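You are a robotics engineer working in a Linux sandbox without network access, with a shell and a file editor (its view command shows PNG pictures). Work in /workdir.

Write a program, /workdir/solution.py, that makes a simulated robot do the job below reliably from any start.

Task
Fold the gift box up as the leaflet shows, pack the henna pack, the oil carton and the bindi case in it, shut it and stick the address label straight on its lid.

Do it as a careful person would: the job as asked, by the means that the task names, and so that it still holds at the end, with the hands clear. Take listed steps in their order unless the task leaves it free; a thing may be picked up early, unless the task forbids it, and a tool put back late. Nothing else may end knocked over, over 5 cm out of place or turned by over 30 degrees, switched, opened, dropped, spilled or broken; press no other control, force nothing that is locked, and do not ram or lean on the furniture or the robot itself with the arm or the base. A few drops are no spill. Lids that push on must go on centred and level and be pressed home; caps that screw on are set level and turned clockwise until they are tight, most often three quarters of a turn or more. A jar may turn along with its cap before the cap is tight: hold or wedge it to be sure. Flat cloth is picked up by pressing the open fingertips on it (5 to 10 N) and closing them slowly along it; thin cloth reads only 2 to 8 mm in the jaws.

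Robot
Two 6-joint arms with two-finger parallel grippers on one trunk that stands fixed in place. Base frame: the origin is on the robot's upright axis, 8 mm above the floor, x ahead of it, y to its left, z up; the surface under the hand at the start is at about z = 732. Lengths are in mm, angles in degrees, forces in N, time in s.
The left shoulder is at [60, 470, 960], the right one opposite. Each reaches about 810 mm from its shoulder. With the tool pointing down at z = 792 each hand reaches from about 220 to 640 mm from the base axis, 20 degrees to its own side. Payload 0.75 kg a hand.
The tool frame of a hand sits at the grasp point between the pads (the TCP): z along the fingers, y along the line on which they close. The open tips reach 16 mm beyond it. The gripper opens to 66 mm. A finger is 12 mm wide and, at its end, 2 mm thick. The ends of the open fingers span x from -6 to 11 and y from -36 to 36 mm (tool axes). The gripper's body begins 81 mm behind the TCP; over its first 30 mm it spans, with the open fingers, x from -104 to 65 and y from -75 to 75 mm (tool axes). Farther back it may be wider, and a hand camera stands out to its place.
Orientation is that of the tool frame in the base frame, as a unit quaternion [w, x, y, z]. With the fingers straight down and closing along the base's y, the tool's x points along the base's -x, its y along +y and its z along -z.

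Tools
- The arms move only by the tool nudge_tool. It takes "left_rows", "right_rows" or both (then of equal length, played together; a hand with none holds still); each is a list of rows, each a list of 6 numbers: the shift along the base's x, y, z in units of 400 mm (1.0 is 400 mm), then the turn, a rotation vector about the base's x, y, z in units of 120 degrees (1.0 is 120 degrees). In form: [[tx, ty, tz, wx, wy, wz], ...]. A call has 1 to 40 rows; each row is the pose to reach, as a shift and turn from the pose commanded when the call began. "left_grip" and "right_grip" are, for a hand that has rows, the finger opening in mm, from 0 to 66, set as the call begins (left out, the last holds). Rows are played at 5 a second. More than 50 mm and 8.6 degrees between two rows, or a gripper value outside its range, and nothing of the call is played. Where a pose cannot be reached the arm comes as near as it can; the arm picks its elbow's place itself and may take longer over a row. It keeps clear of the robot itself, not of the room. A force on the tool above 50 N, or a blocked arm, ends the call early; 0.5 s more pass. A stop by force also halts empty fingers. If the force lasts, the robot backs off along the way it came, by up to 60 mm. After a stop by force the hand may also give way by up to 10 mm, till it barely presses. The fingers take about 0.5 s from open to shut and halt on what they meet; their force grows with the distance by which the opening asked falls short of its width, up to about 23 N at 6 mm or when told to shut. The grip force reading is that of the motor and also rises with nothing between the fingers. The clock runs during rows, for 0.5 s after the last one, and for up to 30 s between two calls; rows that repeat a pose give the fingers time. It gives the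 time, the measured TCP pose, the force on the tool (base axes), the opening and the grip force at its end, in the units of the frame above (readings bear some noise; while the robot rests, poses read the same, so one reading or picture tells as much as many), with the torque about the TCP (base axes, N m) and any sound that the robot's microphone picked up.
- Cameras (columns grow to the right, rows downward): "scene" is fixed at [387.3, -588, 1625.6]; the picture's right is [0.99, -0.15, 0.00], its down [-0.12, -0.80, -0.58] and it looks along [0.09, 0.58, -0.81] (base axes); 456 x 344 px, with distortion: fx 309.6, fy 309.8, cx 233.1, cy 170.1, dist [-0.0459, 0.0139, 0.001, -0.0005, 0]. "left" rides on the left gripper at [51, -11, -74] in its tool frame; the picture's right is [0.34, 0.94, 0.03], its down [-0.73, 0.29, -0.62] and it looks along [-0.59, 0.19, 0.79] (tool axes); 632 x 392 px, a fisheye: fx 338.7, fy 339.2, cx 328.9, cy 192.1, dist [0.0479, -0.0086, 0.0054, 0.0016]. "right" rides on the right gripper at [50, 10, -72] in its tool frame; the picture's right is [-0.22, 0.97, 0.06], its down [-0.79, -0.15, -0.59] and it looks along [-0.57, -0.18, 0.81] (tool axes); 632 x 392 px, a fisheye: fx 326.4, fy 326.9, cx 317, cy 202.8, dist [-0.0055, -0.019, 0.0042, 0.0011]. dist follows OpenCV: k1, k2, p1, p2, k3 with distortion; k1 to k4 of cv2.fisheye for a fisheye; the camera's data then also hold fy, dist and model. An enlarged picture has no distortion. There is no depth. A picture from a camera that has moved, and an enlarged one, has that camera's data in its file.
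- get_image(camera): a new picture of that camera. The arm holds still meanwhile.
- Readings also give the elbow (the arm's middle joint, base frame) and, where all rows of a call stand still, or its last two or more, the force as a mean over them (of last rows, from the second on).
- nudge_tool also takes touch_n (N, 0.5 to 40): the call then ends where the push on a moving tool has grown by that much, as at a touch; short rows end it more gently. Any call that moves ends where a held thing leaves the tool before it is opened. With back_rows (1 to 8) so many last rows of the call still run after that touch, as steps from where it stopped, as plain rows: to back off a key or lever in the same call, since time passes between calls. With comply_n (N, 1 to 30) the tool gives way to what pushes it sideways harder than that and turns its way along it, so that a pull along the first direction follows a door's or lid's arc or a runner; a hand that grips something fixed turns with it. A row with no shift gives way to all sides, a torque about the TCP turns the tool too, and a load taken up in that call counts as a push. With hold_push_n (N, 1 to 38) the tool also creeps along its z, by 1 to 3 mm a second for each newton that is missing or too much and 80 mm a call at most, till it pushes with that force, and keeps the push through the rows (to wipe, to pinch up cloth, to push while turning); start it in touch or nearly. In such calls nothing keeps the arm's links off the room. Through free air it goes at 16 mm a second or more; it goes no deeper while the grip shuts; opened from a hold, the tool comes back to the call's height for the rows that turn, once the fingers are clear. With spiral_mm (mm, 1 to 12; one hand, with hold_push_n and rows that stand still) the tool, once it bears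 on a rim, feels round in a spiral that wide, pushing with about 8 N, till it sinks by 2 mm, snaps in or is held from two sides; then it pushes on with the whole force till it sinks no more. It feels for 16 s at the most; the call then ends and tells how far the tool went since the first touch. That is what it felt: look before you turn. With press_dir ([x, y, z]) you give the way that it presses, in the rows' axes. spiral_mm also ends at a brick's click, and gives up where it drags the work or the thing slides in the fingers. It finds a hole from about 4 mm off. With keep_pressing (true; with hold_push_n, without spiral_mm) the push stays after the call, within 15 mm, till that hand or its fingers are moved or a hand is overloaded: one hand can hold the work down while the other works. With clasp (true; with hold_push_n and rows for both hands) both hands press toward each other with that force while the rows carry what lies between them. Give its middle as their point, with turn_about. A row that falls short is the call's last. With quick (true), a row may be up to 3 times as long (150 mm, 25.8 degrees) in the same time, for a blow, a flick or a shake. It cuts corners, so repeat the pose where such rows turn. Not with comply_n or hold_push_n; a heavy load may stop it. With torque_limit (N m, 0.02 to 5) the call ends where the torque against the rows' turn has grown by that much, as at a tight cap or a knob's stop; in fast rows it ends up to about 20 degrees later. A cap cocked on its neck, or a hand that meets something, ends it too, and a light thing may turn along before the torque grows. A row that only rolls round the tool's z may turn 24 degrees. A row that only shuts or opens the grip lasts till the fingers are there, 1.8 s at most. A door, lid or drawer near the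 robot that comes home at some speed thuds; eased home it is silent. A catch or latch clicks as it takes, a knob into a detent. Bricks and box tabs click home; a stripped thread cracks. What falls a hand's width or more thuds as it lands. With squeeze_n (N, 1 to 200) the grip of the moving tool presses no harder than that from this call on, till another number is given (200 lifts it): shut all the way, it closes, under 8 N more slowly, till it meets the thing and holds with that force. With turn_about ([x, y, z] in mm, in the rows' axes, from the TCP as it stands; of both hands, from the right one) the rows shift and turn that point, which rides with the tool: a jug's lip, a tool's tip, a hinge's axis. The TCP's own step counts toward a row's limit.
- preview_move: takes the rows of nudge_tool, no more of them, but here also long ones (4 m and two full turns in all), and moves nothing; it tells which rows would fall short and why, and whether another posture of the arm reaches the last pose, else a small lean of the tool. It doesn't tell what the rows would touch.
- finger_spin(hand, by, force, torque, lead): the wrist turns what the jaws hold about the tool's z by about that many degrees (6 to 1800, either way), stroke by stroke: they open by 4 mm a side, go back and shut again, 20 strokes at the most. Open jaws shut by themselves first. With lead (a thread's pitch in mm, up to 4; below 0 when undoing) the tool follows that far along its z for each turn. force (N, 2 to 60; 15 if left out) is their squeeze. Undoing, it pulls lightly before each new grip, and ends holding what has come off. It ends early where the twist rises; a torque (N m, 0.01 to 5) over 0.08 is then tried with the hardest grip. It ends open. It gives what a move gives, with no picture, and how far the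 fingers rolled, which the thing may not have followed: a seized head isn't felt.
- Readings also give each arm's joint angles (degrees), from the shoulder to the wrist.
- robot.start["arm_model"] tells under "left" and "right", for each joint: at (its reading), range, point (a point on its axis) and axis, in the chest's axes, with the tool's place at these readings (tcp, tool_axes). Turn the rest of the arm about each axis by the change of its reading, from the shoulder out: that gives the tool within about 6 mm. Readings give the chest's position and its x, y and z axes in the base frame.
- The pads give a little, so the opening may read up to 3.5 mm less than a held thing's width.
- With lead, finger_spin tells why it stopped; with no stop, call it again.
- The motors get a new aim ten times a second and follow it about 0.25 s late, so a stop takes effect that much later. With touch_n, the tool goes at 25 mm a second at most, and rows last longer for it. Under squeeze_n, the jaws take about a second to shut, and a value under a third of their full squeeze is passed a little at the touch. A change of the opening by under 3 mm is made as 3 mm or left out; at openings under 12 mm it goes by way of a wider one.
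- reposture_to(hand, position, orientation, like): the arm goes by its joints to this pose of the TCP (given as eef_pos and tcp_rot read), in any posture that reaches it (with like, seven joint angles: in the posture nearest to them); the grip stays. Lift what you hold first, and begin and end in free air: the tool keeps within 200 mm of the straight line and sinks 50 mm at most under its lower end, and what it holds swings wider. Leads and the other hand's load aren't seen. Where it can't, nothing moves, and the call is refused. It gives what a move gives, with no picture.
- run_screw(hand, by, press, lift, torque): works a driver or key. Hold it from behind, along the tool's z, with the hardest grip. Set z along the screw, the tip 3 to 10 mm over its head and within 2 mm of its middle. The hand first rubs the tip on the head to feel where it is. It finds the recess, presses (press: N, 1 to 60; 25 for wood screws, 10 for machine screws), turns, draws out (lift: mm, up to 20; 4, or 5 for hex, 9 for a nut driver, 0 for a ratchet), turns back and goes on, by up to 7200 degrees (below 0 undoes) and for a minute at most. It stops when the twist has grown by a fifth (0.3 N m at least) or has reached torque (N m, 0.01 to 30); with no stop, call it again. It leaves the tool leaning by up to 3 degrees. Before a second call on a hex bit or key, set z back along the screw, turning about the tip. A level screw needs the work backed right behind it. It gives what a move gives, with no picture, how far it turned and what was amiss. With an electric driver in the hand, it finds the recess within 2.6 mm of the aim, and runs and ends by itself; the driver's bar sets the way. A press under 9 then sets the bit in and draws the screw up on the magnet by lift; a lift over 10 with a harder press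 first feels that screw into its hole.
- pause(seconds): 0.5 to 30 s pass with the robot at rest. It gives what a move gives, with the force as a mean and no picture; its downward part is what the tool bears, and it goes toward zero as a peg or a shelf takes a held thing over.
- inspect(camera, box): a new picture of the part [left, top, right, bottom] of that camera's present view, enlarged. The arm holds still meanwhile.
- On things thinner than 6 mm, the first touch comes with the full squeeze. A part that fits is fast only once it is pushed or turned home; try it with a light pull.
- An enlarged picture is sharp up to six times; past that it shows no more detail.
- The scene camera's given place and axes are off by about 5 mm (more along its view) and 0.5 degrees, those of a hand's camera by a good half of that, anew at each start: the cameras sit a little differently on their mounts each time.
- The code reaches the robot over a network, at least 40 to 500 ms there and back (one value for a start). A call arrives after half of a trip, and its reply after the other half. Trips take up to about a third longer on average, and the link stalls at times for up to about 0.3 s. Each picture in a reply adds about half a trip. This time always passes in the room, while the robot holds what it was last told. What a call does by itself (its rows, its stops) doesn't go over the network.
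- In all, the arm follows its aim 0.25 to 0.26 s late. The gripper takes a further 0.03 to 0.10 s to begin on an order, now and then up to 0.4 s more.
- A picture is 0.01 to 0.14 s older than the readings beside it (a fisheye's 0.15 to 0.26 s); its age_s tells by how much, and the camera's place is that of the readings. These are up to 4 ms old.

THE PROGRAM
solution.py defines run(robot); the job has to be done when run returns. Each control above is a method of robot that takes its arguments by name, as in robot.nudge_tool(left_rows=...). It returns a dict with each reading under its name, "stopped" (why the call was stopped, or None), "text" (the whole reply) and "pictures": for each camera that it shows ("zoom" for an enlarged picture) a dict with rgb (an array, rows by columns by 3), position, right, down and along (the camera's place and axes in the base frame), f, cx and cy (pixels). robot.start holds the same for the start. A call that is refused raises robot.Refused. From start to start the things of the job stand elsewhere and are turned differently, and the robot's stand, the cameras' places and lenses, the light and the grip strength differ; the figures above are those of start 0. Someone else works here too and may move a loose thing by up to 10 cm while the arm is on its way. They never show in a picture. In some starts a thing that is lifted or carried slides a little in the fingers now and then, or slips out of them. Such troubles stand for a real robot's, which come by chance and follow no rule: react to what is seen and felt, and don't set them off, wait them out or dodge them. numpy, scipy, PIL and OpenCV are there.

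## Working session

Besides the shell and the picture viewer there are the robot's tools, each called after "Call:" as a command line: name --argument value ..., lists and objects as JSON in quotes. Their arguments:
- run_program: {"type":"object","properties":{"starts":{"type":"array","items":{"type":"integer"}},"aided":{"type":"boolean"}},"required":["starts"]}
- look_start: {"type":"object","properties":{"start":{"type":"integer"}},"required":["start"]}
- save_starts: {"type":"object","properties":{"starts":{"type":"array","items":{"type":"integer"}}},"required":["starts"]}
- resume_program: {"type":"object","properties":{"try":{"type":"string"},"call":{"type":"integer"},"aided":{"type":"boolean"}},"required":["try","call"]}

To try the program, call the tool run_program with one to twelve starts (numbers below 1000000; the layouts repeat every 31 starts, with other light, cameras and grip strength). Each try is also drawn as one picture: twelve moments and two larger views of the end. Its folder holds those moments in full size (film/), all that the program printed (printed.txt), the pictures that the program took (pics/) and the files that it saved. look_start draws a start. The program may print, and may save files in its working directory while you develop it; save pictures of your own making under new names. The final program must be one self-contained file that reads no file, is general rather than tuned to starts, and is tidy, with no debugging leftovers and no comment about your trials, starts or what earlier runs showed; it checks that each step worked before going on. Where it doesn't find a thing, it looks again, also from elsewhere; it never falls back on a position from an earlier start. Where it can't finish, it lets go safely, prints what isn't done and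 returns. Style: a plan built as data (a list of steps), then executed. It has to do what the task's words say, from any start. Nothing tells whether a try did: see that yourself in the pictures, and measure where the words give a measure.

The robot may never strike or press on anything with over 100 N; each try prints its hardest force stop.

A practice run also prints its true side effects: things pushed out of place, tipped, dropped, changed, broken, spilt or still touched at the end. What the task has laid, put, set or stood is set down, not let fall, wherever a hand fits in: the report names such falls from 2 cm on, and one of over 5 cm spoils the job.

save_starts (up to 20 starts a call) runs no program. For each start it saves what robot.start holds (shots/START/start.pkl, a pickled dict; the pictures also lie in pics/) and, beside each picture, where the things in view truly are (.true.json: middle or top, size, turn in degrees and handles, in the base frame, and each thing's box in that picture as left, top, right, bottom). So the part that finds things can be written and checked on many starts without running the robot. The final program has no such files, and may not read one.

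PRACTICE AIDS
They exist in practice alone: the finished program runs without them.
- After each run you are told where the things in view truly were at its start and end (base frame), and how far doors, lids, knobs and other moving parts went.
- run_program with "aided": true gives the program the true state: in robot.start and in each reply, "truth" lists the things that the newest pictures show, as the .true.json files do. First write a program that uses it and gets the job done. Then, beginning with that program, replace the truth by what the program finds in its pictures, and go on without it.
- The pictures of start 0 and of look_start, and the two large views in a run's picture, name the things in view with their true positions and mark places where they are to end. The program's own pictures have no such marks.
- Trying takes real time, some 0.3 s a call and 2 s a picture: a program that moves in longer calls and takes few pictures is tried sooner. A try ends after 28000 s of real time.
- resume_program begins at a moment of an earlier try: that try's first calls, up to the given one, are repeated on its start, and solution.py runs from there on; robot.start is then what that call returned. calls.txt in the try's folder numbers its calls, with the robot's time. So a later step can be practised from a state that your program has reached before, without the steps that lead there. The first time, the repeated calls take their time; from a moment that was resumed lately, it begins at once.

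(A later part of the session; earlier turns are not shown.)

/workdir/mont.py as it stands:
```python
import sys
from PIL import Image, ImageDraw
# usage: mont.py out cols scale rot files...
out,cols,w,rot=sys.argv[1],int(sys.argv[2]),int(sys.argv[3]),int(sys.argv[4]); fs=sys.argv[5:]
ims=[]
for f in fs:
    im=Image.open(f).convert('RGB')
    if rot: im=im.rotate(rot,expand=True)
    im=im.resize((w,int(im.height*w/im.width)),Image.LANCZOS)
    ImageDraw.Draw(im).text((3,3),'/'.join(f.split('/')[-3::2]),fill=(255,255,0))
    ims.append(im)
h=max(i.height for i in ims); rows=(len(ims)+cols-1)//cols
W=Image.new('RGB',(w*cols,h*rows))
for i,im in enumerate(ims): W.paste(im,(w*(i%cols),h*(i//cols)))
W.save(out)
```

View /tmp/a.png

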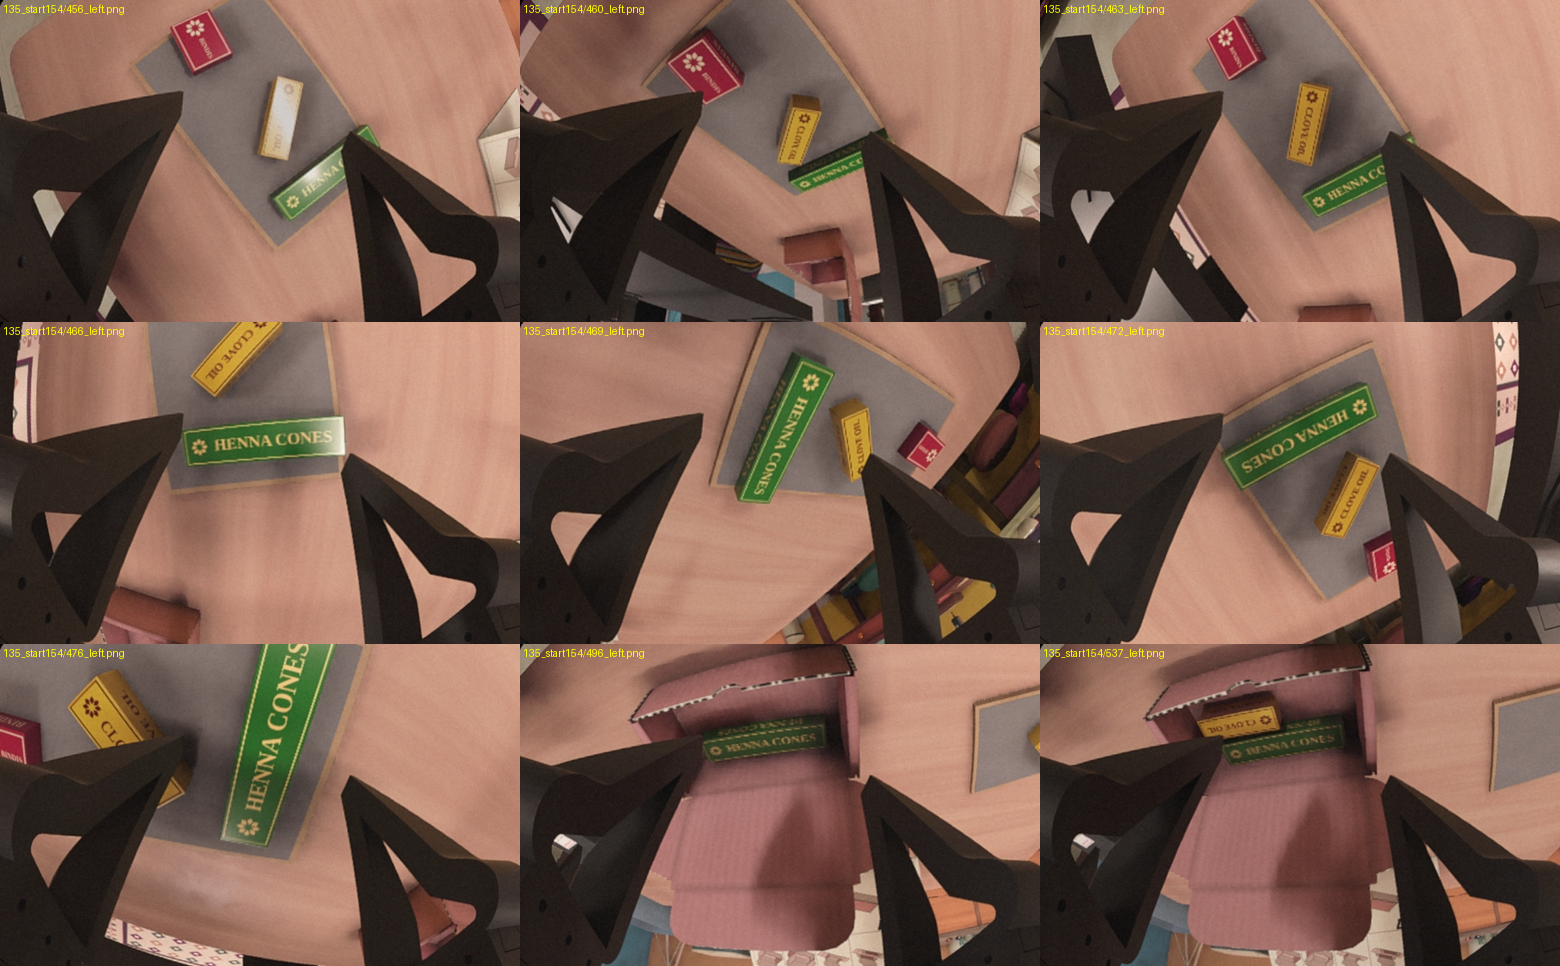

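```bash
cd /workdir && P=runs/135_start154/pics; python3 mont.py /tmp/a.png 2 760 0 $P/515_left.png $P/518_left.png $P/537_left.png $P/579_left.png
```

```text
(no output)
```

View /tmp/a.png

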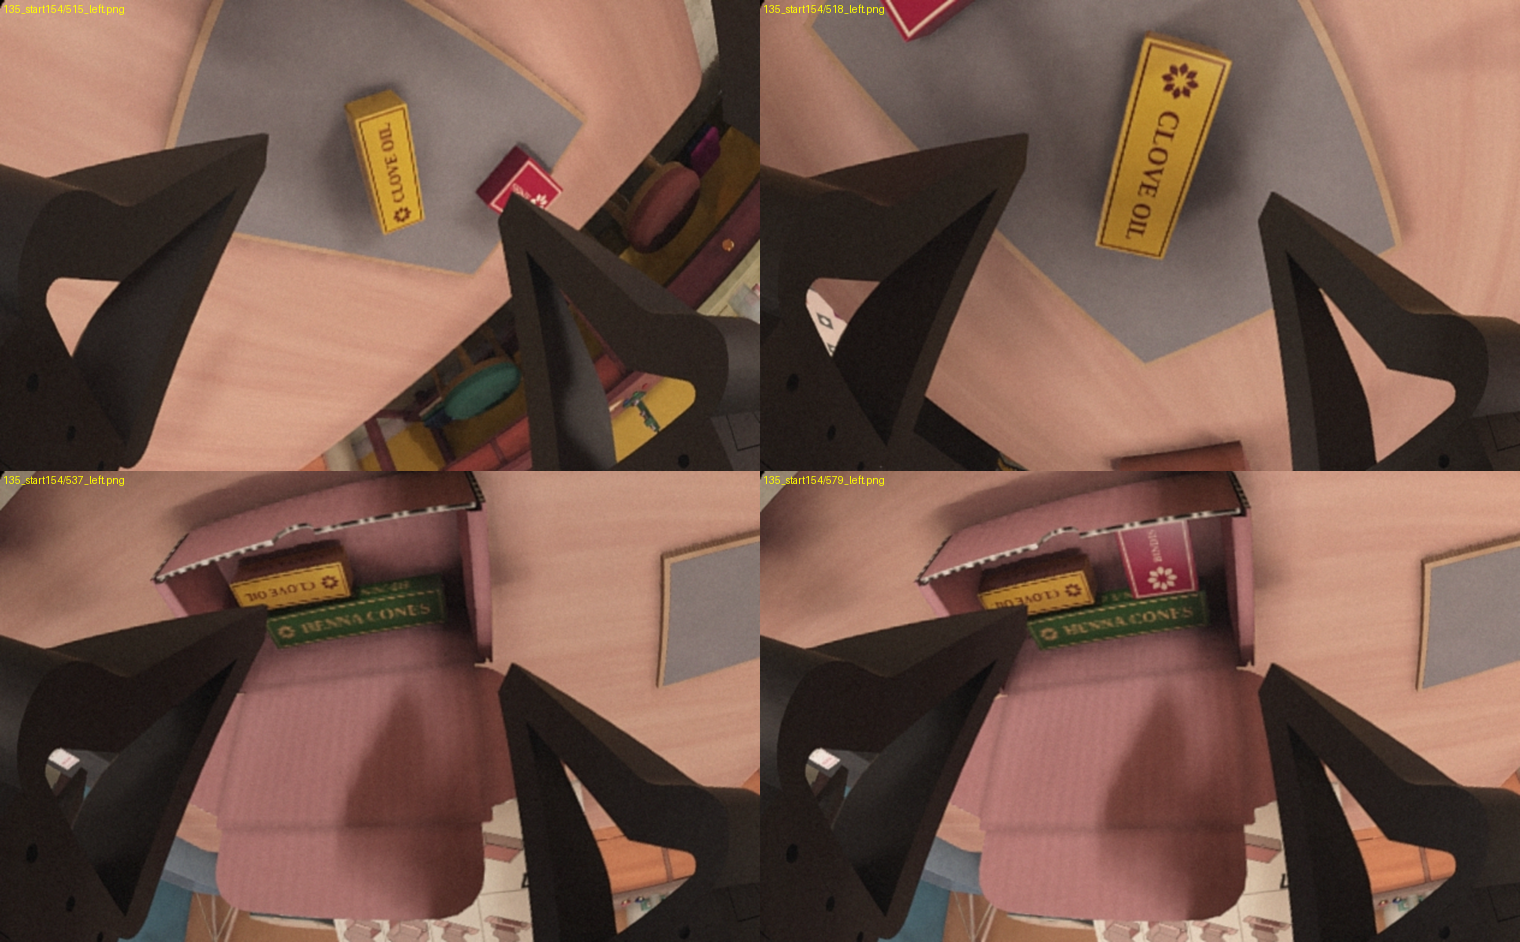

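```bash
cd /workdir && cat dev/verify.py && cat src/50_job.py && sed -n 1,400p src/20_motion.py
```

```text
import sys,glob,os,subprocess
run=sys.argv[1]; ins=[];end=[]
for d in sorted(glob.glob(f'runs/{run}_start*'),key=lambda d:int(d.split('start')[1])):
    p=sorted((int(os.path.basename(f).split('_')[0]),f) for f in glob.glob(d+'/pics/*.png'))
    c=[m[1] for z,a,b,n,m in zip(p,p[1:],p[2:],p[3:-7],p[6:]) if all('left' in k[1] for k in (z,a,b)) and 'right' in n[1] and b[0]-z[0]<=8]
    ins.append(c[-1]); end.append([f for n,f in p if 'left' in f][-2])
subprocess.run(['python3','mont.py','/tmp/in.png','4','390','0']+ins); subprocess.run(['python3','mont.py','/tmp/end.png','4','390','0']+end)

# ---------------------------------------------------------------- moves in the box's frame

MIRROR = {"left": np.eye(3), "right": np.diag([1.0, -1, 1])}
NO_PUSH = (0, 0, 0)
GRASP_HEIGHT = 5.0
GENTLE_GRIP = 3.5
KEPT_SHARE = 0.6  # of the angle at which a crease was held
LID_MIDDLE, LID_HEIGHT = 2.0, 52.5


def attitude(back=0.0, out=0.0, roll=0.0):
    """A left hand that leans toward the box's front and to its own side.

    At roll 0 it closes along y, at roll -90 along x with its camera on the outer side.
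    """
    return matrix_of([-out, -back, 0]) @ rz(roll) @ DOWN


def at(point, rotation, finger=(0, 0, 0), push=NO_PUSH):
    """The waypoint that puts a spot on the fingertips at a point, pushing there."""
    return vec(*point) - rotation @ vec(*finger), rotation, vec(*push)


def nearer_hand(pose):
    return "left" if pose[0][1] > 0 else "right"


def each(hands):
    return (hands,) if hands in HANDS else hands


def sweep(first, last, step=10.0):
    return np.linspace(first, last, int(np.ceil(abs(last - first) / step)) + 1)


class Hinge:
    """A crease through a point; its panel points one way when flat and another when folded square."""

    def __init__(self, point, flat, square=(0, 0, 1)):
        self.point, self.flat, self.square = vec(*point), vec(*flat), vec(*square)

    def along(self, angle):
        return self.flat * cos(angle) + self.square * sin(angle)

    def onward(self, angle):
        return self.along(angle + 90)

    def behind(self, angle, radius, depth=CARD / 2):
        return self.point + radius * self.along(angle) - depth * self.onward(angle)


class Job:
    """The robot at work. Waypoints are written for the left hand and mirrored for the right one."""

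    def __init__(self, rig):
        self.rig, self.arms = rig, rig.arms
        self.box = self.first_place = None
        self.angles = dict.fromkeys(PANELS, 0.0)
        self.things = {}
        self.clicked, self.laid_in = set(), set()
        self.slides, self.stroke_length, self.firmness, self.feeder_leeway = 0, np.inf, 1.0, 38.0
        self.clings = self.pressed_home = False

    @property
    def near(self):
        return nearer_hand(self.box)

    def placed(self, hand, waypoint, frame=None):
        m, frame, (position, rotation, push) = MIRROR[hand], frame or self.box, waypoint
        return *compose(frame, (m @ position, m @ rotation @ m)), frame[1] @ m @ push

    def move(self, hands, path, speed=100.0, grip=None, dwell=0, frame=None, **options):
        """Follow waypoints. A hand that holds the box down braces it against the other hand's push."""
        paths = {hand: [self.placed(hand, waypoint, frame) for waypoint in path] for hand in each(hands)}
        grips = None if grip is None else dict.fromkeys(paths, grip)
        for hand, arm in self.arms.items():
            if hand not in paths and arm.push[2] < -20:
                paths[hand] = [(*arm.goal, vec(*-0.7 * push[:2], arm.push[2])) for _, _, push in paths[OTHER[hand]]]
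        self.rig.move(paths, speed, grips, dwell, **options)

    def unplaced(self, hand, pose, frame=None):
        m, (position, rotation) = MIRROR[hand], compose(invert(frame or self.box), pose)
        return m @ position, m @ rotation @ m

    def where(self, hand, finger=(0, 0, 0)):
        return apply(self.unplaced(hand, self.arms[hand].tip), finger)

    def wait(self, seconds):
        self.rig.robot.pause(seconds=seconds)

    def rise(self, hand, height):
        position, rotation = self.unplaced(hand, self.arms[hand].goal)
        if position[2] < height:
            self.move(hand, [at(position, rotation), at((*position[:2], height), rotation)], 120)

    def hover(self, hand, point, rotation, dwell=0):
        """Go to a pose in free air, shifted clear of the robot's body if need be."""
        while clearance(self.placed(hand, at(point, rotation))[:2], BODY) < 5:
            point = point + vec(5, 0, 3)
        self.move(hand, [at(point, rotation)], 150, dwell=dwell)

    def stand_by(self, hand, roll=-90):
        self.rise(hand, 75)
        self.hover(hand, (-15, 175, 125), attitude(10, 20, roll))
        self.arms[hand].trim()

    def is_free(self, hand, tip):
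        return self.arms[hand].reaches(tip, 4) and clearance(tip, BODY) > 13

    def can_follow(self, hand, path, frame=None):
        return all(self.is_free(hand, self.placed(hand, waypoint, frame)[:2]) for waypoint in path)

    def obstacles(self):
        """Points on the robot's body and on the box."""
        poses = panel_poses(self.angles).values()
        return np.vstack([BODY] + [apply(compose(self.box, pose), points[::2]) for pose, (points, _) in zip(poses, Edges.RIMS)])

    def travel(self, hand, target, height, grip=None, load=0.0):
        """Go by the joints from above where the hand is to above a pose, over whatever is in the way."""
        arm, top, obstacles = self.arms[hand], self.box[0][2] + height, self.obstacles()
        ends = [arm.joints_for((vec(*position[:2], max(position[2], top)), rotation)) for position, rotation in (arm.goal, target[:2])]
        path = [arm.tip_at(q) for q in np.linspace(*ends, int(np.abs(ends[1] - ends[0]).max() / 5) + 2)]
        for position, rotation in path:
            position[2] = max(position[2], top)
            while clearance((position, rotation), obstacles, load) < 10:
                position[2] += 10
        for (position, rotation), z in zip(path, ndi.maximum_filter1d([position[2] for position, _ in path], 3)):
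            if arm.reaches((vec(*position[:2], z), rotation), 1):
                position[2] = z
        self.rig.move({hand: path}, 160, None if grip is None else {hand: grip})

    def rest(self, hands):
        for hand in each(hands):
            self.travel(hand, rest_pose(hand), 110)

    def draw_back(self):
        """Let go, and take each hand out of the work along its fingers."""
        for hand, arm in self.arms.items():
            position, rotation = arm.tip
            for distance, grips in ((3, None), (4, {hand: min(66, arm.width + 20)}), (45, None)):
                pose = position - distance * rotation[:, 2], rotation
                if arm.reaches(pose):
                    with contextlib.suppress(Failed):
                        self.rig.move({hand: [pose]}, 60, grips, 1, squeeze_n=200)
            arm.trim()

# ---------------------------------------------------------------- motion

# Boxes round the fingers, the rail, the camera, its mount and the wrist, in the fingertips' frame.
HAND_PARTS = np.array([((-19, -50, -40), (16, 50, 0)), ((-29, -61, -90), (27, 61, -40)), ((-38, -78, -120), (20, 78, -90)),
                       ((35, -30, -125), (65, 30, -86)), ((-110, -24, -155), (-40, 24, -110)), ((-32, -32, -245), (32, 32, -120))])
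BODY = np.array([(x, y, z) for y in range(-660, 661, 15)
                 for x, z in ((80, 888), (110, 888), (140, 888), (171, 888), (171, 860), (171, 830), (171, 800))], float)


def clearance(tip, points, load=0.0):
    """How far a hand, with a load of that length across its fingertips, keeps from the nearest of some points."""
    parts = np.concatenate([HAND_PARTS, [((-load / 2 - 5, -25, -30), (load / 2 + 5, 25, 20))]]) if load else HAND_PARTS
    points = apply(invert(tip), points)[:, None]
    return np.maximum(parts[:, 0] - points, points - parts[:, 1]).max(-1).min()


def finger_shapes(width):
    """Points round each finger, in the fingertips' frame."""
    ends = [[(x, y + width / 2, z) for x in xs for y in (-1, thick)] for xs, thick, z in (((-6, 11), 3, 1), ((-25, 19), 24, -55))]
    points = np.linspace(*ends, 5).reshape(-1, 3)
    return points, points * (1, -1, 1)


class Arm:
    """One arm: where its fingertips truly are, and what to command to get them somewhere."""

    SAG = vec(0, -0.15, -0.13, -0.55, -0.4, 0)
    FRICTION = vec(0.28, 0.7, 0.38, 0.1, 0.1, 0.3)
    COMPLIANCE = vec(0.6, 0.21, 0.26, 0.85, 0.5, 1.5)
    push = np.zeros(3)
    lead = np.zeros(6)
    trims = 12

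    def __init__(self, hand, reply):
        self.hand = hand
        self.offset, self.flex, self.shift = np.zeros(6), np.zeros(6), np.zeros(3)
        self.sag, self.friction = self.SAG.copy(), self.FRICTION.copy()
        self.heading = np.zeros(6)
        self.history, self.commands = [], []
        self.read(reply)
        self.aim = self.q.copy()
        self.command = forward(hand, self.motor_angles(self.q, self.heading))[0], DOWN

    def read(self, reply):
        self.q = inverse(self.hand, read_pose(reply, self.hand))
        self.width = reply[self.hand + "_width"]

    def tip_at(self, q):
        p, r = forward(self.hand, q + self.offset + self.flex * gravity_load(self.hand, q))
        return p + self.shift + TCP_TO_TIP * r[:, 2], r

    @property
    def tip(self):
        return self.tip_at(self.q)

    @property
    def goal(self):
        return self.tip_at(self.aim)

    def joints_for(self, tip):
        q = inverse(self.hand, (tip[0] - self.shift - TCP_TO_TIP * tip[1][:, 2], tip[1])) - self.offset
        return q - self.flex * gravity_load(self.hand, q - self.flex * gravity_load(self.hand, q))

    def reaches(self, tip, margin=0.0):
        q = self.joints_for(tip)
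        return bool(np.all(q > JOINT_LOW + margin) and np.all(q < JOINT_HIGH - margin))

    def within_reach(self, tip):
        """A pose itself or, if it lies just past a joint's limit, its place at the nearest attitude that the arm can take."""
        def misfit(q):
            position, rotation = self.tip_at(q)
            return np.r_[10 * (position - tip[0]), turn_of(rotation @ tip[1].T)]

        if self.reaches(tip):
            return tip
        limits = JOINT_LOW + 0.1, JOINT_HIGH - 0.1
        fit = least_squares(misfit, np.clip(self.joints_for(tip), *limits), bounds=limits, max_nfev=30)
        if np.linalg.norm(fit.fun) > 6:
            raise Failed(f"the {self.hand} hand cannot reach along its path")
        return self.tip_at(fit.x)

    def way(self, a, b):
        """The pose at each share of the straight way between two, and the turn on it: the long way round if the wrist must unwind."""
        joints = np.array([self.joints_for(blend(a, b, share)) for share in np.linspace(0, 1, 5)])
        first, change = joints[0], joints[-1] - joints[0]
        if np.abs(np.diff(joints[:, 5])).max() < 180:
            return lambda share: blend(a, b, share), np.linalg.norm(turn_of(b[1] @ a[1].T))
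        return lambda share: (blend(a, b, share)[0], self.tip_at(first + share * change)[1]), np.abs(change).sum()

    def motor_angles(self, q, heading):
        return q + self.sag * gravity_load(self.hand, q) + self.friction * heading

    def rows_for(self, steps):
        """Rows that lead the joints by their sag, their friction and the push wanted at each pose."""
        origin, self.commands = self.command, []
        for tip, self.push in steps:
            q = self.joints_for(tip)
            _, points, axes = chain(self.hand, q)
            lead = self.COMPLIANCE * np.sum(np.cross(tip[0] - points, self.push) * axes, 1) / 1000
            self.heading = np.clip(self.heading + (q + lead - self.aim - self.lead) / 0.1, -1, 1)
            self.aim, self.lead = q, lead
            wanted = forward(self.hand, self.motor_angles(q, self.heading) + lead)
            stride = np.linalg.norm(wanted[0] - self.command[0]) / 48, np.linalg.norm(turn_of(wanted[1] @ self.command[1].T)) / 8.3
            self.command = blend(self.command, wanted, 1 / max(1, *stride))
            self.commands.append(self.command)
        return [np.r_[(p - origin[0]) / 400, turn_of(r @ origin[1].T) / 120].tolist() for p, r in self.commands]

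    def halt(self):
        """After a stop the robot commands the pose at which the arm stays where it is."""
        self.command = forward(self.hand, self.q + 0.85 * self.sag * gravity_load(self.hand, self.q))
        self.aim, self.push, self.lead, self.heading, self.trims = self.q, np.zeros(3), np.zeros(6), np.zeros(6), 1

    def cut_short(self, row):
        """The call ended at that row, as the other hand fell short."""
        self.command, self.aim, self.push = self.commands[row - 1], self.q, np.zeros(3)

    def trim(self):
        """After a move through free air: correct the command's zero by the running mean of the misses."""
        implied = forward(self.hand, self.motor_angles(self.q, self.heading))
        self.trims = self.trims + 1 if np.linalg.norm(implied[0] - self.command[0]) < 6 else 1
        self.command = blend(self.command, implied, 1 / self.trims)

    def remember(self):
        self.history.append((self.command, self.q, self.heading, gravity_load(self.hand, self.q)))

    def learn_servo(self):
        """Fit sag, friction and the command's zero to the moves remembered in free air."""
        spread = np.r_[[6.0] * 3, [0.3] * 3, 0.001, 0.02, 0.02, 0.1, 0.1, 0.001, 0.3 * self.FRICTION]

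        def misfit(x):
            errors = [inverse(self.hand, (p + x[:3], r @ matrix_of(x[3:6]))) - q
                      - (self.SAG + x[6:12]) * load - (self.FRICTION + x[12:]) * heading
                      for (p, r), q, heading, load in self.history]
            return np.r_[(np.array(errors) / vec(0.08, 0.2, 0.2, 0.2, 0.2, 0.2)).ravel(), x / spread]

        x = least_squares(misfit, np.zeros(18), loss="soft_l1", max_nfev=8).x
        self.command = self.command[0] + x[:3], self.command[1] @ matrix_of(x[3:6])
        self.sag, self.friction = self.SAG + x[6:12], self.FRICTION + x[12:]
        self.history = []


class Rig:
    """Both arms, the cameras and the microphone."""

    heard_click = False
    stops = 0

    def __init__(self, robot):
        self.robot = robot
        self.reply = robot.start
        self.arms = {hand: Arm(hand, robot.start) for hand in HANDS}
        self.mounts = {hand: compose(invert(self.arms[hand].tip), camera_pose(robot.start["pictures"][hand]))
                       for hand in HANDS}
        self.given_mounts = dict(self.mounts)

    def spread(self, paths, speed):
        """Each hand's waypoints as one (pose, push) for each row."""
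        tips = {hand: [(self.arms[hand].goal, self.arms[hand].push)] for hand in paths}
        for leg in range(max(len(path) for path in paths.values())):
            legs, count = {}, 1
            for hand, path in paths.items():
                start, before = tips[hand][-1]
                *end, push = (*path[min(leg, len(path) - 1)], np.zeros(3))[:3]
                way, turn = self.arms[hand].way(start, end)
                legs[hand] = way, before, push - before
                count = max(count, np.linalg.norm(end[0] - start[0]) / min(speed / 5, 32), turn / min(speed / 10, 5.5),
                            np.linalg.norm(push - before) / 5)
            shares = np.linspace(0, 1, int(np.ceil(count - 1e-3)) + 1)[1:]
            for hand, (way, before, change) in legs.items():
                tips[hand] += [(self.arms[hand].within_reach(way(share)), before + share * change) for share in shares]
        return {hand: poses[1:] for hand, poses in tips.items()}

    def move(self, paths, speed=100.0, grips=None, dwell=0, **options):
        """Lead the fingertips through (position, rotation[, push]) at `speed` mm/s; two paths go in step."""
        tips = {hand: poses + poses[-1:] * dwell for hand, poses in self.spread(paths, speed).items()}
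        for first in range(0, len(next(iter(tips.values()))), 40):
            call = {hand + "_rows": self.arms[hand].rows_for(poses[first:first + 40]) for hand, poses in tips.items()}
            call.update({hand + "_grip": float(width) for hand, width in (grips or {}).items() if first == 0})
            self.play(dict(call, **options))
            if self.reply["stopped"]:
                rest = {hand: [(*arm.goal, arm.push)] for hand, arm in self.arms.items()}
                for arm in self.arms.values():
                    arm.halt()
                if "left the tool" not in self.reply["stopped"]:
                    self.stops += 1
                    raise Failed("a hand ran into something")
                row = first + int(re.search(r"\d+", self.reply["stopped"]).group())
                rest.update({hand: [(*pose, push) for pose, push in poses[min(row, len(poses)) - 1:]] for hand, poses in tips.items()})
                return self.move(rest, speed, grips, **options)

    def would_reach(self, hand, path):
        """Ask the robot whether a hand can follow a path from where it is."""
        arm = copy.copy(self.arms[hand])
        if not all(arm.reaches(pose[:2], 2) for pose in path):
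            return False
        rows = arm.rows_for(self.spread({hand: path}, 150)[hand])
        return "fall short" not in self.robot.preview_move(**{hand + "_rows": rows})["text"]

    def play(self, call):
        self.reply = self.robot.nudge_tool(**call)
        for arm in self.arms.values():
            arm.read(self.reply)
        self.heard_click |= "click" in self.reply["text"]
        short = dict(re.findall(r"(left|right) hand out of reach\D*(\d+)", self.reply["text"]))
        if short:
            for hand, arm in self.arms.items():
                if hand in short:
                    arm.halt()
                elif hand + "_rows" in call:
                    arm.cut_short(int(short[OTHER[hand]]))
            raise Failed("a pose was out of reach")

    def grip(self, hand, width, **options):
        self.move({hand: [(*self.arms[hand].goal, self.arms[hand].push)]}, grips={hand: width}, dwell=3, **options)
        return self.arms[hand].width

    def look(self, camera):
        picture = self.robot.get_image(camera=camera)["pictures"][camera]
        pose = compose(self.arms[camera].tip, self.mounts[camera]) if camera in HANDS else camera_pose(picture)
        view = View(picture, pose)
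        for arm in self.arms.values():
            for finger in finger_shapes(arm.width):
                view.hide(apply(arm.tip, finger))
        return view
```

```bash
cd /workdir && cat > dev/beforeafter.py <<'E'
import sys,glob,os,subprocess,cv2,numpy as np
run=sys.argv[1]; tiles=[]
for d in sorted(glob.glob(f'runs/{run}_start*'),key=lambda d:int(d.split('start')[1])):
    p=sorted((int(os.path.basename(f).split('_')[0]),f) for f in glob.glob(d+'/pics/*.png'))
    c=[m[1] for z,a,b,n,m in zip(p,p[1:],p[2:],p[3:-7],p[6:]) if all('left' in k[1] for k in (z,a,b)) and 'right' in n[1] and b[0]-z[0]<=8]
    a,b=[cv2.imread(f)[0:170,110:520] for f in c[-2:]]
    t=np.vstack([a,b]); cv2.putText(t,d.split('start')[1],(2,14),0,0.5,(0,255,255),1)
    for x in range(0,410,40): t[::6,x]=255
    tiles.append(t)
while len(tiles)%4: tiles.append(tiles[0]*0)
cv2.imwrite('/tmp/a.png',np.vstack([np.hstack(tiles[i:i+4]) for i in range(0,len(tiles),4)]))
E
python3 dev/beforeafter.py 135; sed -n 505,523p runs/135_start154/calls.txt; ls runs/135_start154
```

```text
505 1043.0 s nudge_tool
506 1044.5 s nudge_tool
507 1048.2 s nudge_tool
508 1049.6 s nudge_tool
509 1054.5 s nudge_tool
510 1054.7 s get_image
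511 1055.8 s nudge_tool
512 1058.9 s nudge_tool
513 1061.3 s nudge_tool
514 1063.6 s nudge_tool
515 1065.3 s nudge_tool
516 1067.8 s nudge_tool
517 1069.2 s nudge_tool
518 1073.5 s nudge_tool
519 1074.6 s nudge_tool
520 1074.7 s get_image
521 1074.9 s get_image
522 1078.2 s nudge_tool
523 1078.4 s get_image
calls.txt
film
film.png
pics
printed.txt
solution.py
```

View /tmp/a.png

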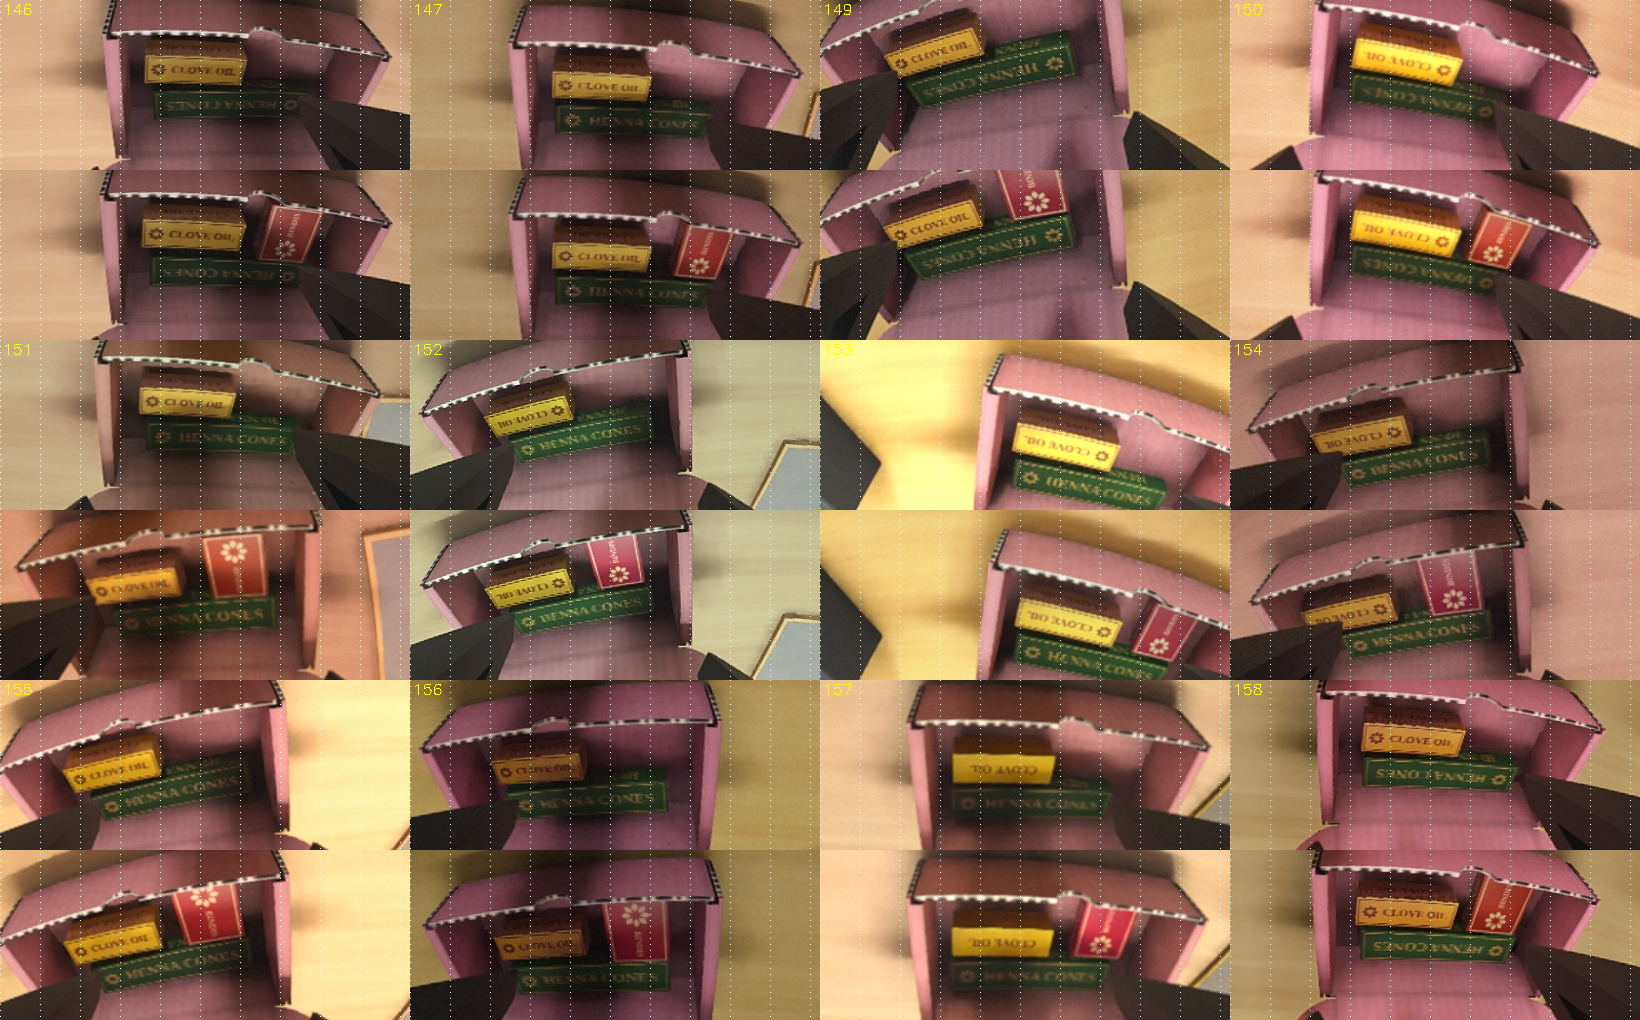

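```bash
cd /workdir; python3 dev/beforeafter.py 127
```

```text
(no output)
```

View /tmp/a.png

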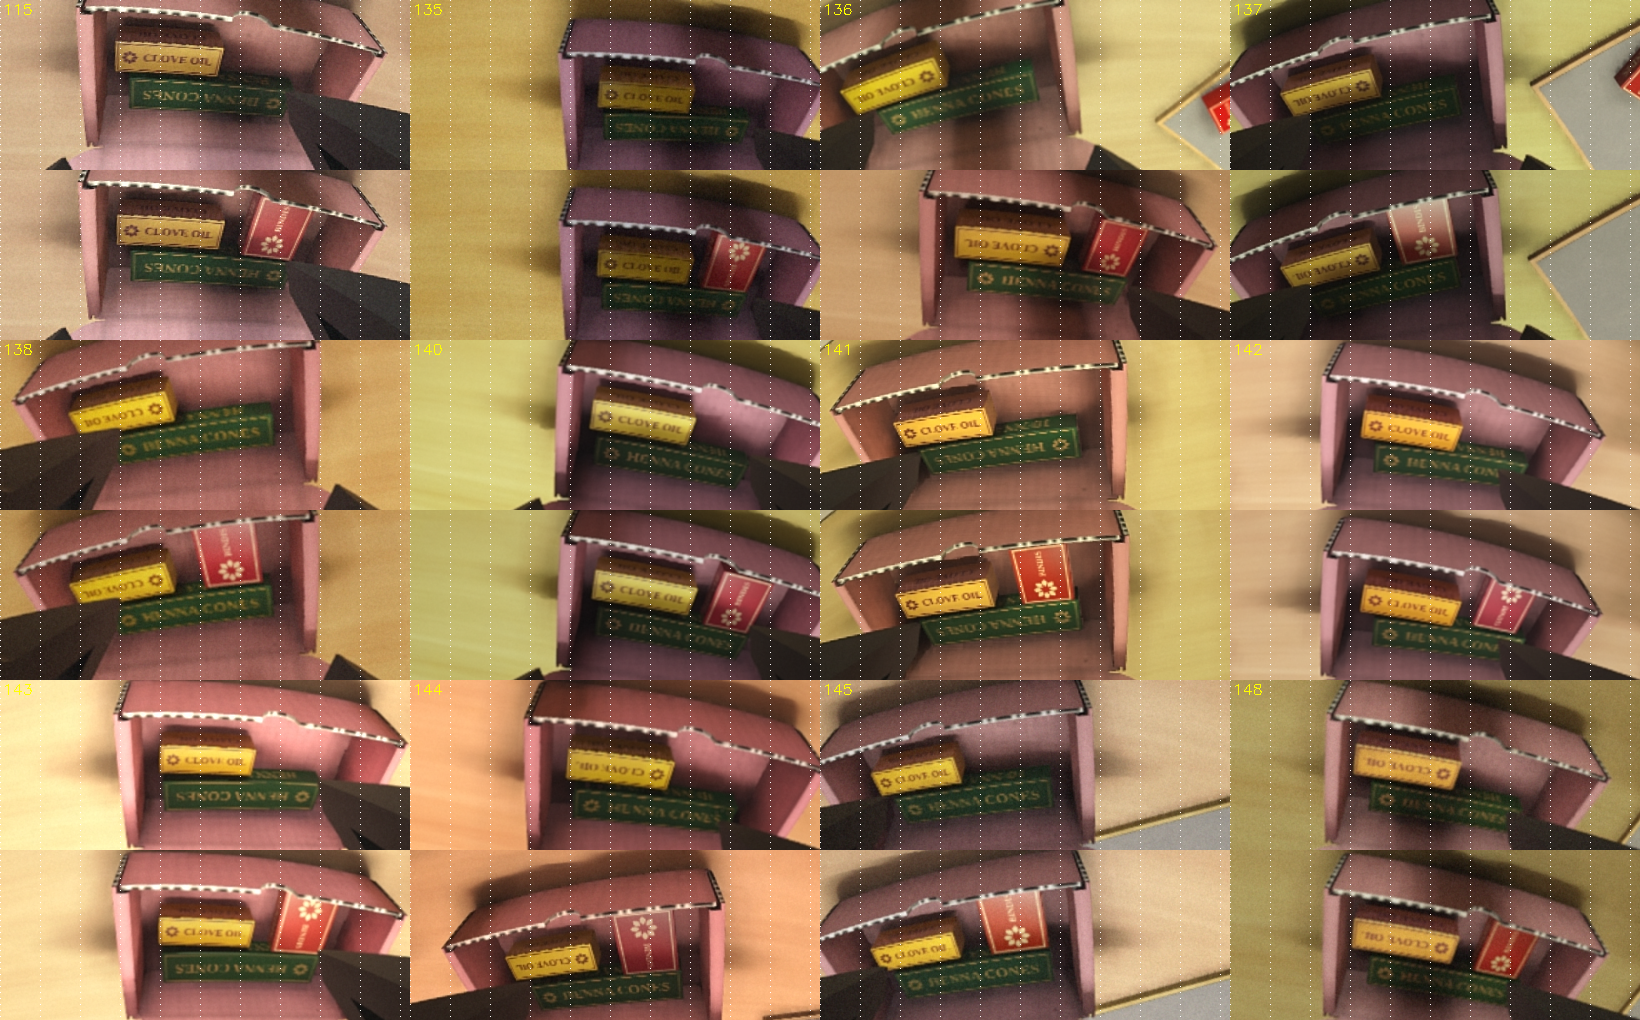

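```bash
cd /workdir; cat dev/evalmask.py; echo ------; cat dev/surveys.py; echo ------; cat dev/replay.py; echo -----; cat build.py; ls runs/118_start128 | head -50; ls shots
```

```text
import os; os.environ['OMP_NUM_THREADS']=os.environ['OPENBLAS_NUM_THREADS']='1'
exec(open('/workdir/dev/lib.py').read())
cv2.setNumThreads(1)
_dark=View.dark
def one(run):
    V=pickle.load(open(run+'/views.pkl','rb')); G=pickle.loads(pickle.load(open(run+'/states.pkl','rb'))['s3'])['job']['G']; out=[]
    for a,b,c in zip(V[24:],V[25:],V[26:]):
        if not(a['cam']=='left' and b['cam']=='right' and b['call']==a['call']+1 and c['call']==b['call']+2): continue
        fresh=a['fresh']|b['fresh']|c['fresh']; tb,TA=true_box(c['truth'],c['fresh'],c['truth']['gift box']['centre'][2]-1.5); tb=compose(G,tb); A=a['angles']
        if abs(c['truth']['gift box'].get('tilt') or 0)>3: continue
        exp={k:max(0,v-5) for k,v in TA.items() if abs(v-A.get(k,0))>9 and v>15 and (not k.endswith(('top','inner')) or A[k]<50)}
        R={n:(0,92 if n=='lid' else 110) if n in exp else (x-10,x+10) for n,x in A.items() if (n in exp and not n.endswith(('top','inner'))) or (n in('front','back','lid') and A['back']>30)}
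        res=[]
        for new in (0,1):
            View.dark=_dark if new else (lambda s,r=None:_dark(s))
            vs=[View(dict(x['lens'],rgb=cv2.imdecode(x['png'],1)),x['pose']) for x in(a,b,c)]
            box,S=track_box(vs,a['box'],dict(A,**exp),R); e=agreement(vs,box,S)
            res.append(dict(dx=apply(invert(tb),box[0])[:2],dyaw=yaw_of(box)-yaw_of(tb),ang={k:S[k]-TA[k] for k in R if k in TA and 'gift box '+TNAME[k] in fresh},e=e.sum(),n=np.count_nonzero(e)))
        out.append((run.split('/')[-1],a['call'],TA,res))
    return out
from multiprocessing import Pool
R=sum(Pool(2).map(one,sorted(sum((glob.glob('/workdir/runs/%s_start*'%r) for r in('109','118','101')),[])),1),[])
pickle.dump(R,open('/tmp/evalmask.pkl','wb')); print(len(R))
------
exec(open('/workdir/dev/replay.py').read())
import os
def surveys(run):
    F=[os.path.basename(f)[:-4] for f in sorted(glob.glob(f'runs/{run}/pics/*.png'))]
    return [F[i:i+3] for i in range(len(F)-2) if F[i].endswith('left') and int(F[i+1][:3])==int(F[i][:3])+1 and int(F[i][:3])>60]
def sv(view,box,A,names,exp,search=False):
    vs=[view(n) for n in names]
    R={n:(0,92 if n=='lid' else 110) if n in exp else (a-10,a+10) for n,a in A.items() if n in exp or (n in('front','back','lid') and A['back']>30)}
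    A=dict(A,**exp); box,A=track_box(vs,search_box(vs,box,A) if search else box,A,R); e=agreement(vs,box,A); print(names[0],box[0],round(yaw_of(box),1),{n:round(A[n]) for n in R},round(e.sum()),np.count_nonzero(e)); return box,A,vs
------
exec(open('/workdir/dev/lib.py').read())
def replay(run,n):
    class Rb: start=pickle.load(open(f'/workdir/shots/{n}/start.pkl','rb'))
    rig=Rig(Rb)
    def view(f):
        h=f.split('_')[1]; p=json.load(open(f'runs/{run}/pics/{f}.json')); p['rgb']=cv2.imread(f'runs/{run}/pics/{f}.png')[...,::-1].copy()
        t=compose(camera_pose(p),invert(rig.given_mounts[h])); rig.arms[h].q=inverse(h,(t[0]-16*t[1][:,2],t[1]))
        v=View(p,compose(rig.arms[h].tip,rig.mounts[h])); [v.hide(apply(rig.arms[h].tip,x)) for x in finger_shapes(66)]; return v
    F=[f.split('/')[-1][:-4] for f in sorted(glob.glob(f'runs/{run}/pics/*.png'))]; F=[f for f in F if int(f[:3])>0]
    v=view(F[0]); s,_=fit_blank(v,search_blank(v,740)); p=compose(v.pose,s); blank=p[0],rz(yaw_of(p)); shots={h:[] for h in HANDS}
    for f in F[1:21]:
        v=view(f); s,a=fit_blank(v,blank)
        if a<100: s,a=fit_blank(v,search_blank(v,blank[0][2]))
        if a>=90: shots[f[4:]].append((rig.arms[f[4:]].q,s))
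    blank,m=solve_calibration(rig,shots,blank); return rig,view,blank
-----
import sys,glob,base64,zlib,re,pickle
src=''.join(open(f).read() for f in sorted(glob.glob('/workdir/src/*.py')))
if sys.argv[1]=='final':
    out='\n'.join(l for l in src.split('\n') if not l.endswith('# DEV')); out=re.sub(r'\n{4,}','\n\n\n',out)
else:
    st=[]
    for run,cp in zip(sys.argv[2::2],sys.argv[3::2]):
        d=sorted(glob.glob('/workdir/runs/'+run+'*'))[0]; raw=pickle.load(open(f'{d}/states.pkl','rb'))[cp]
        st.append(base64.b64encode(zlib.compress(raw)).decode())
        print('resume',d.split('/')[-1],'call',pickle.loads(raw)['calls'])
    out=src+open('/workdir/dev/model.py').read()+open('/workdir/dev/hooks.py').read()+open('/workdir/dev/survey.py').read()+'\nSTATE=%r\n'%st+open('/workdir/dev/'+sys.argv[1]+'.py').read()
compile(out,'solution.py','exec'); open('/workdir/solution.py','w').write(out)
calls.txt
film
film.png
log.txt
pics
printed.txt
rec.pkl
s01_end_s.png
solution.py
states.pkl
views.pkl
0
1
10
108
11
115
117
119
12
125
128
13
133
137
138
14
148
15
16
17
18
19
2
20
21
22
23
24
25
26
27
28
29
3
30
4
5
6
7
78
8
86
9
```

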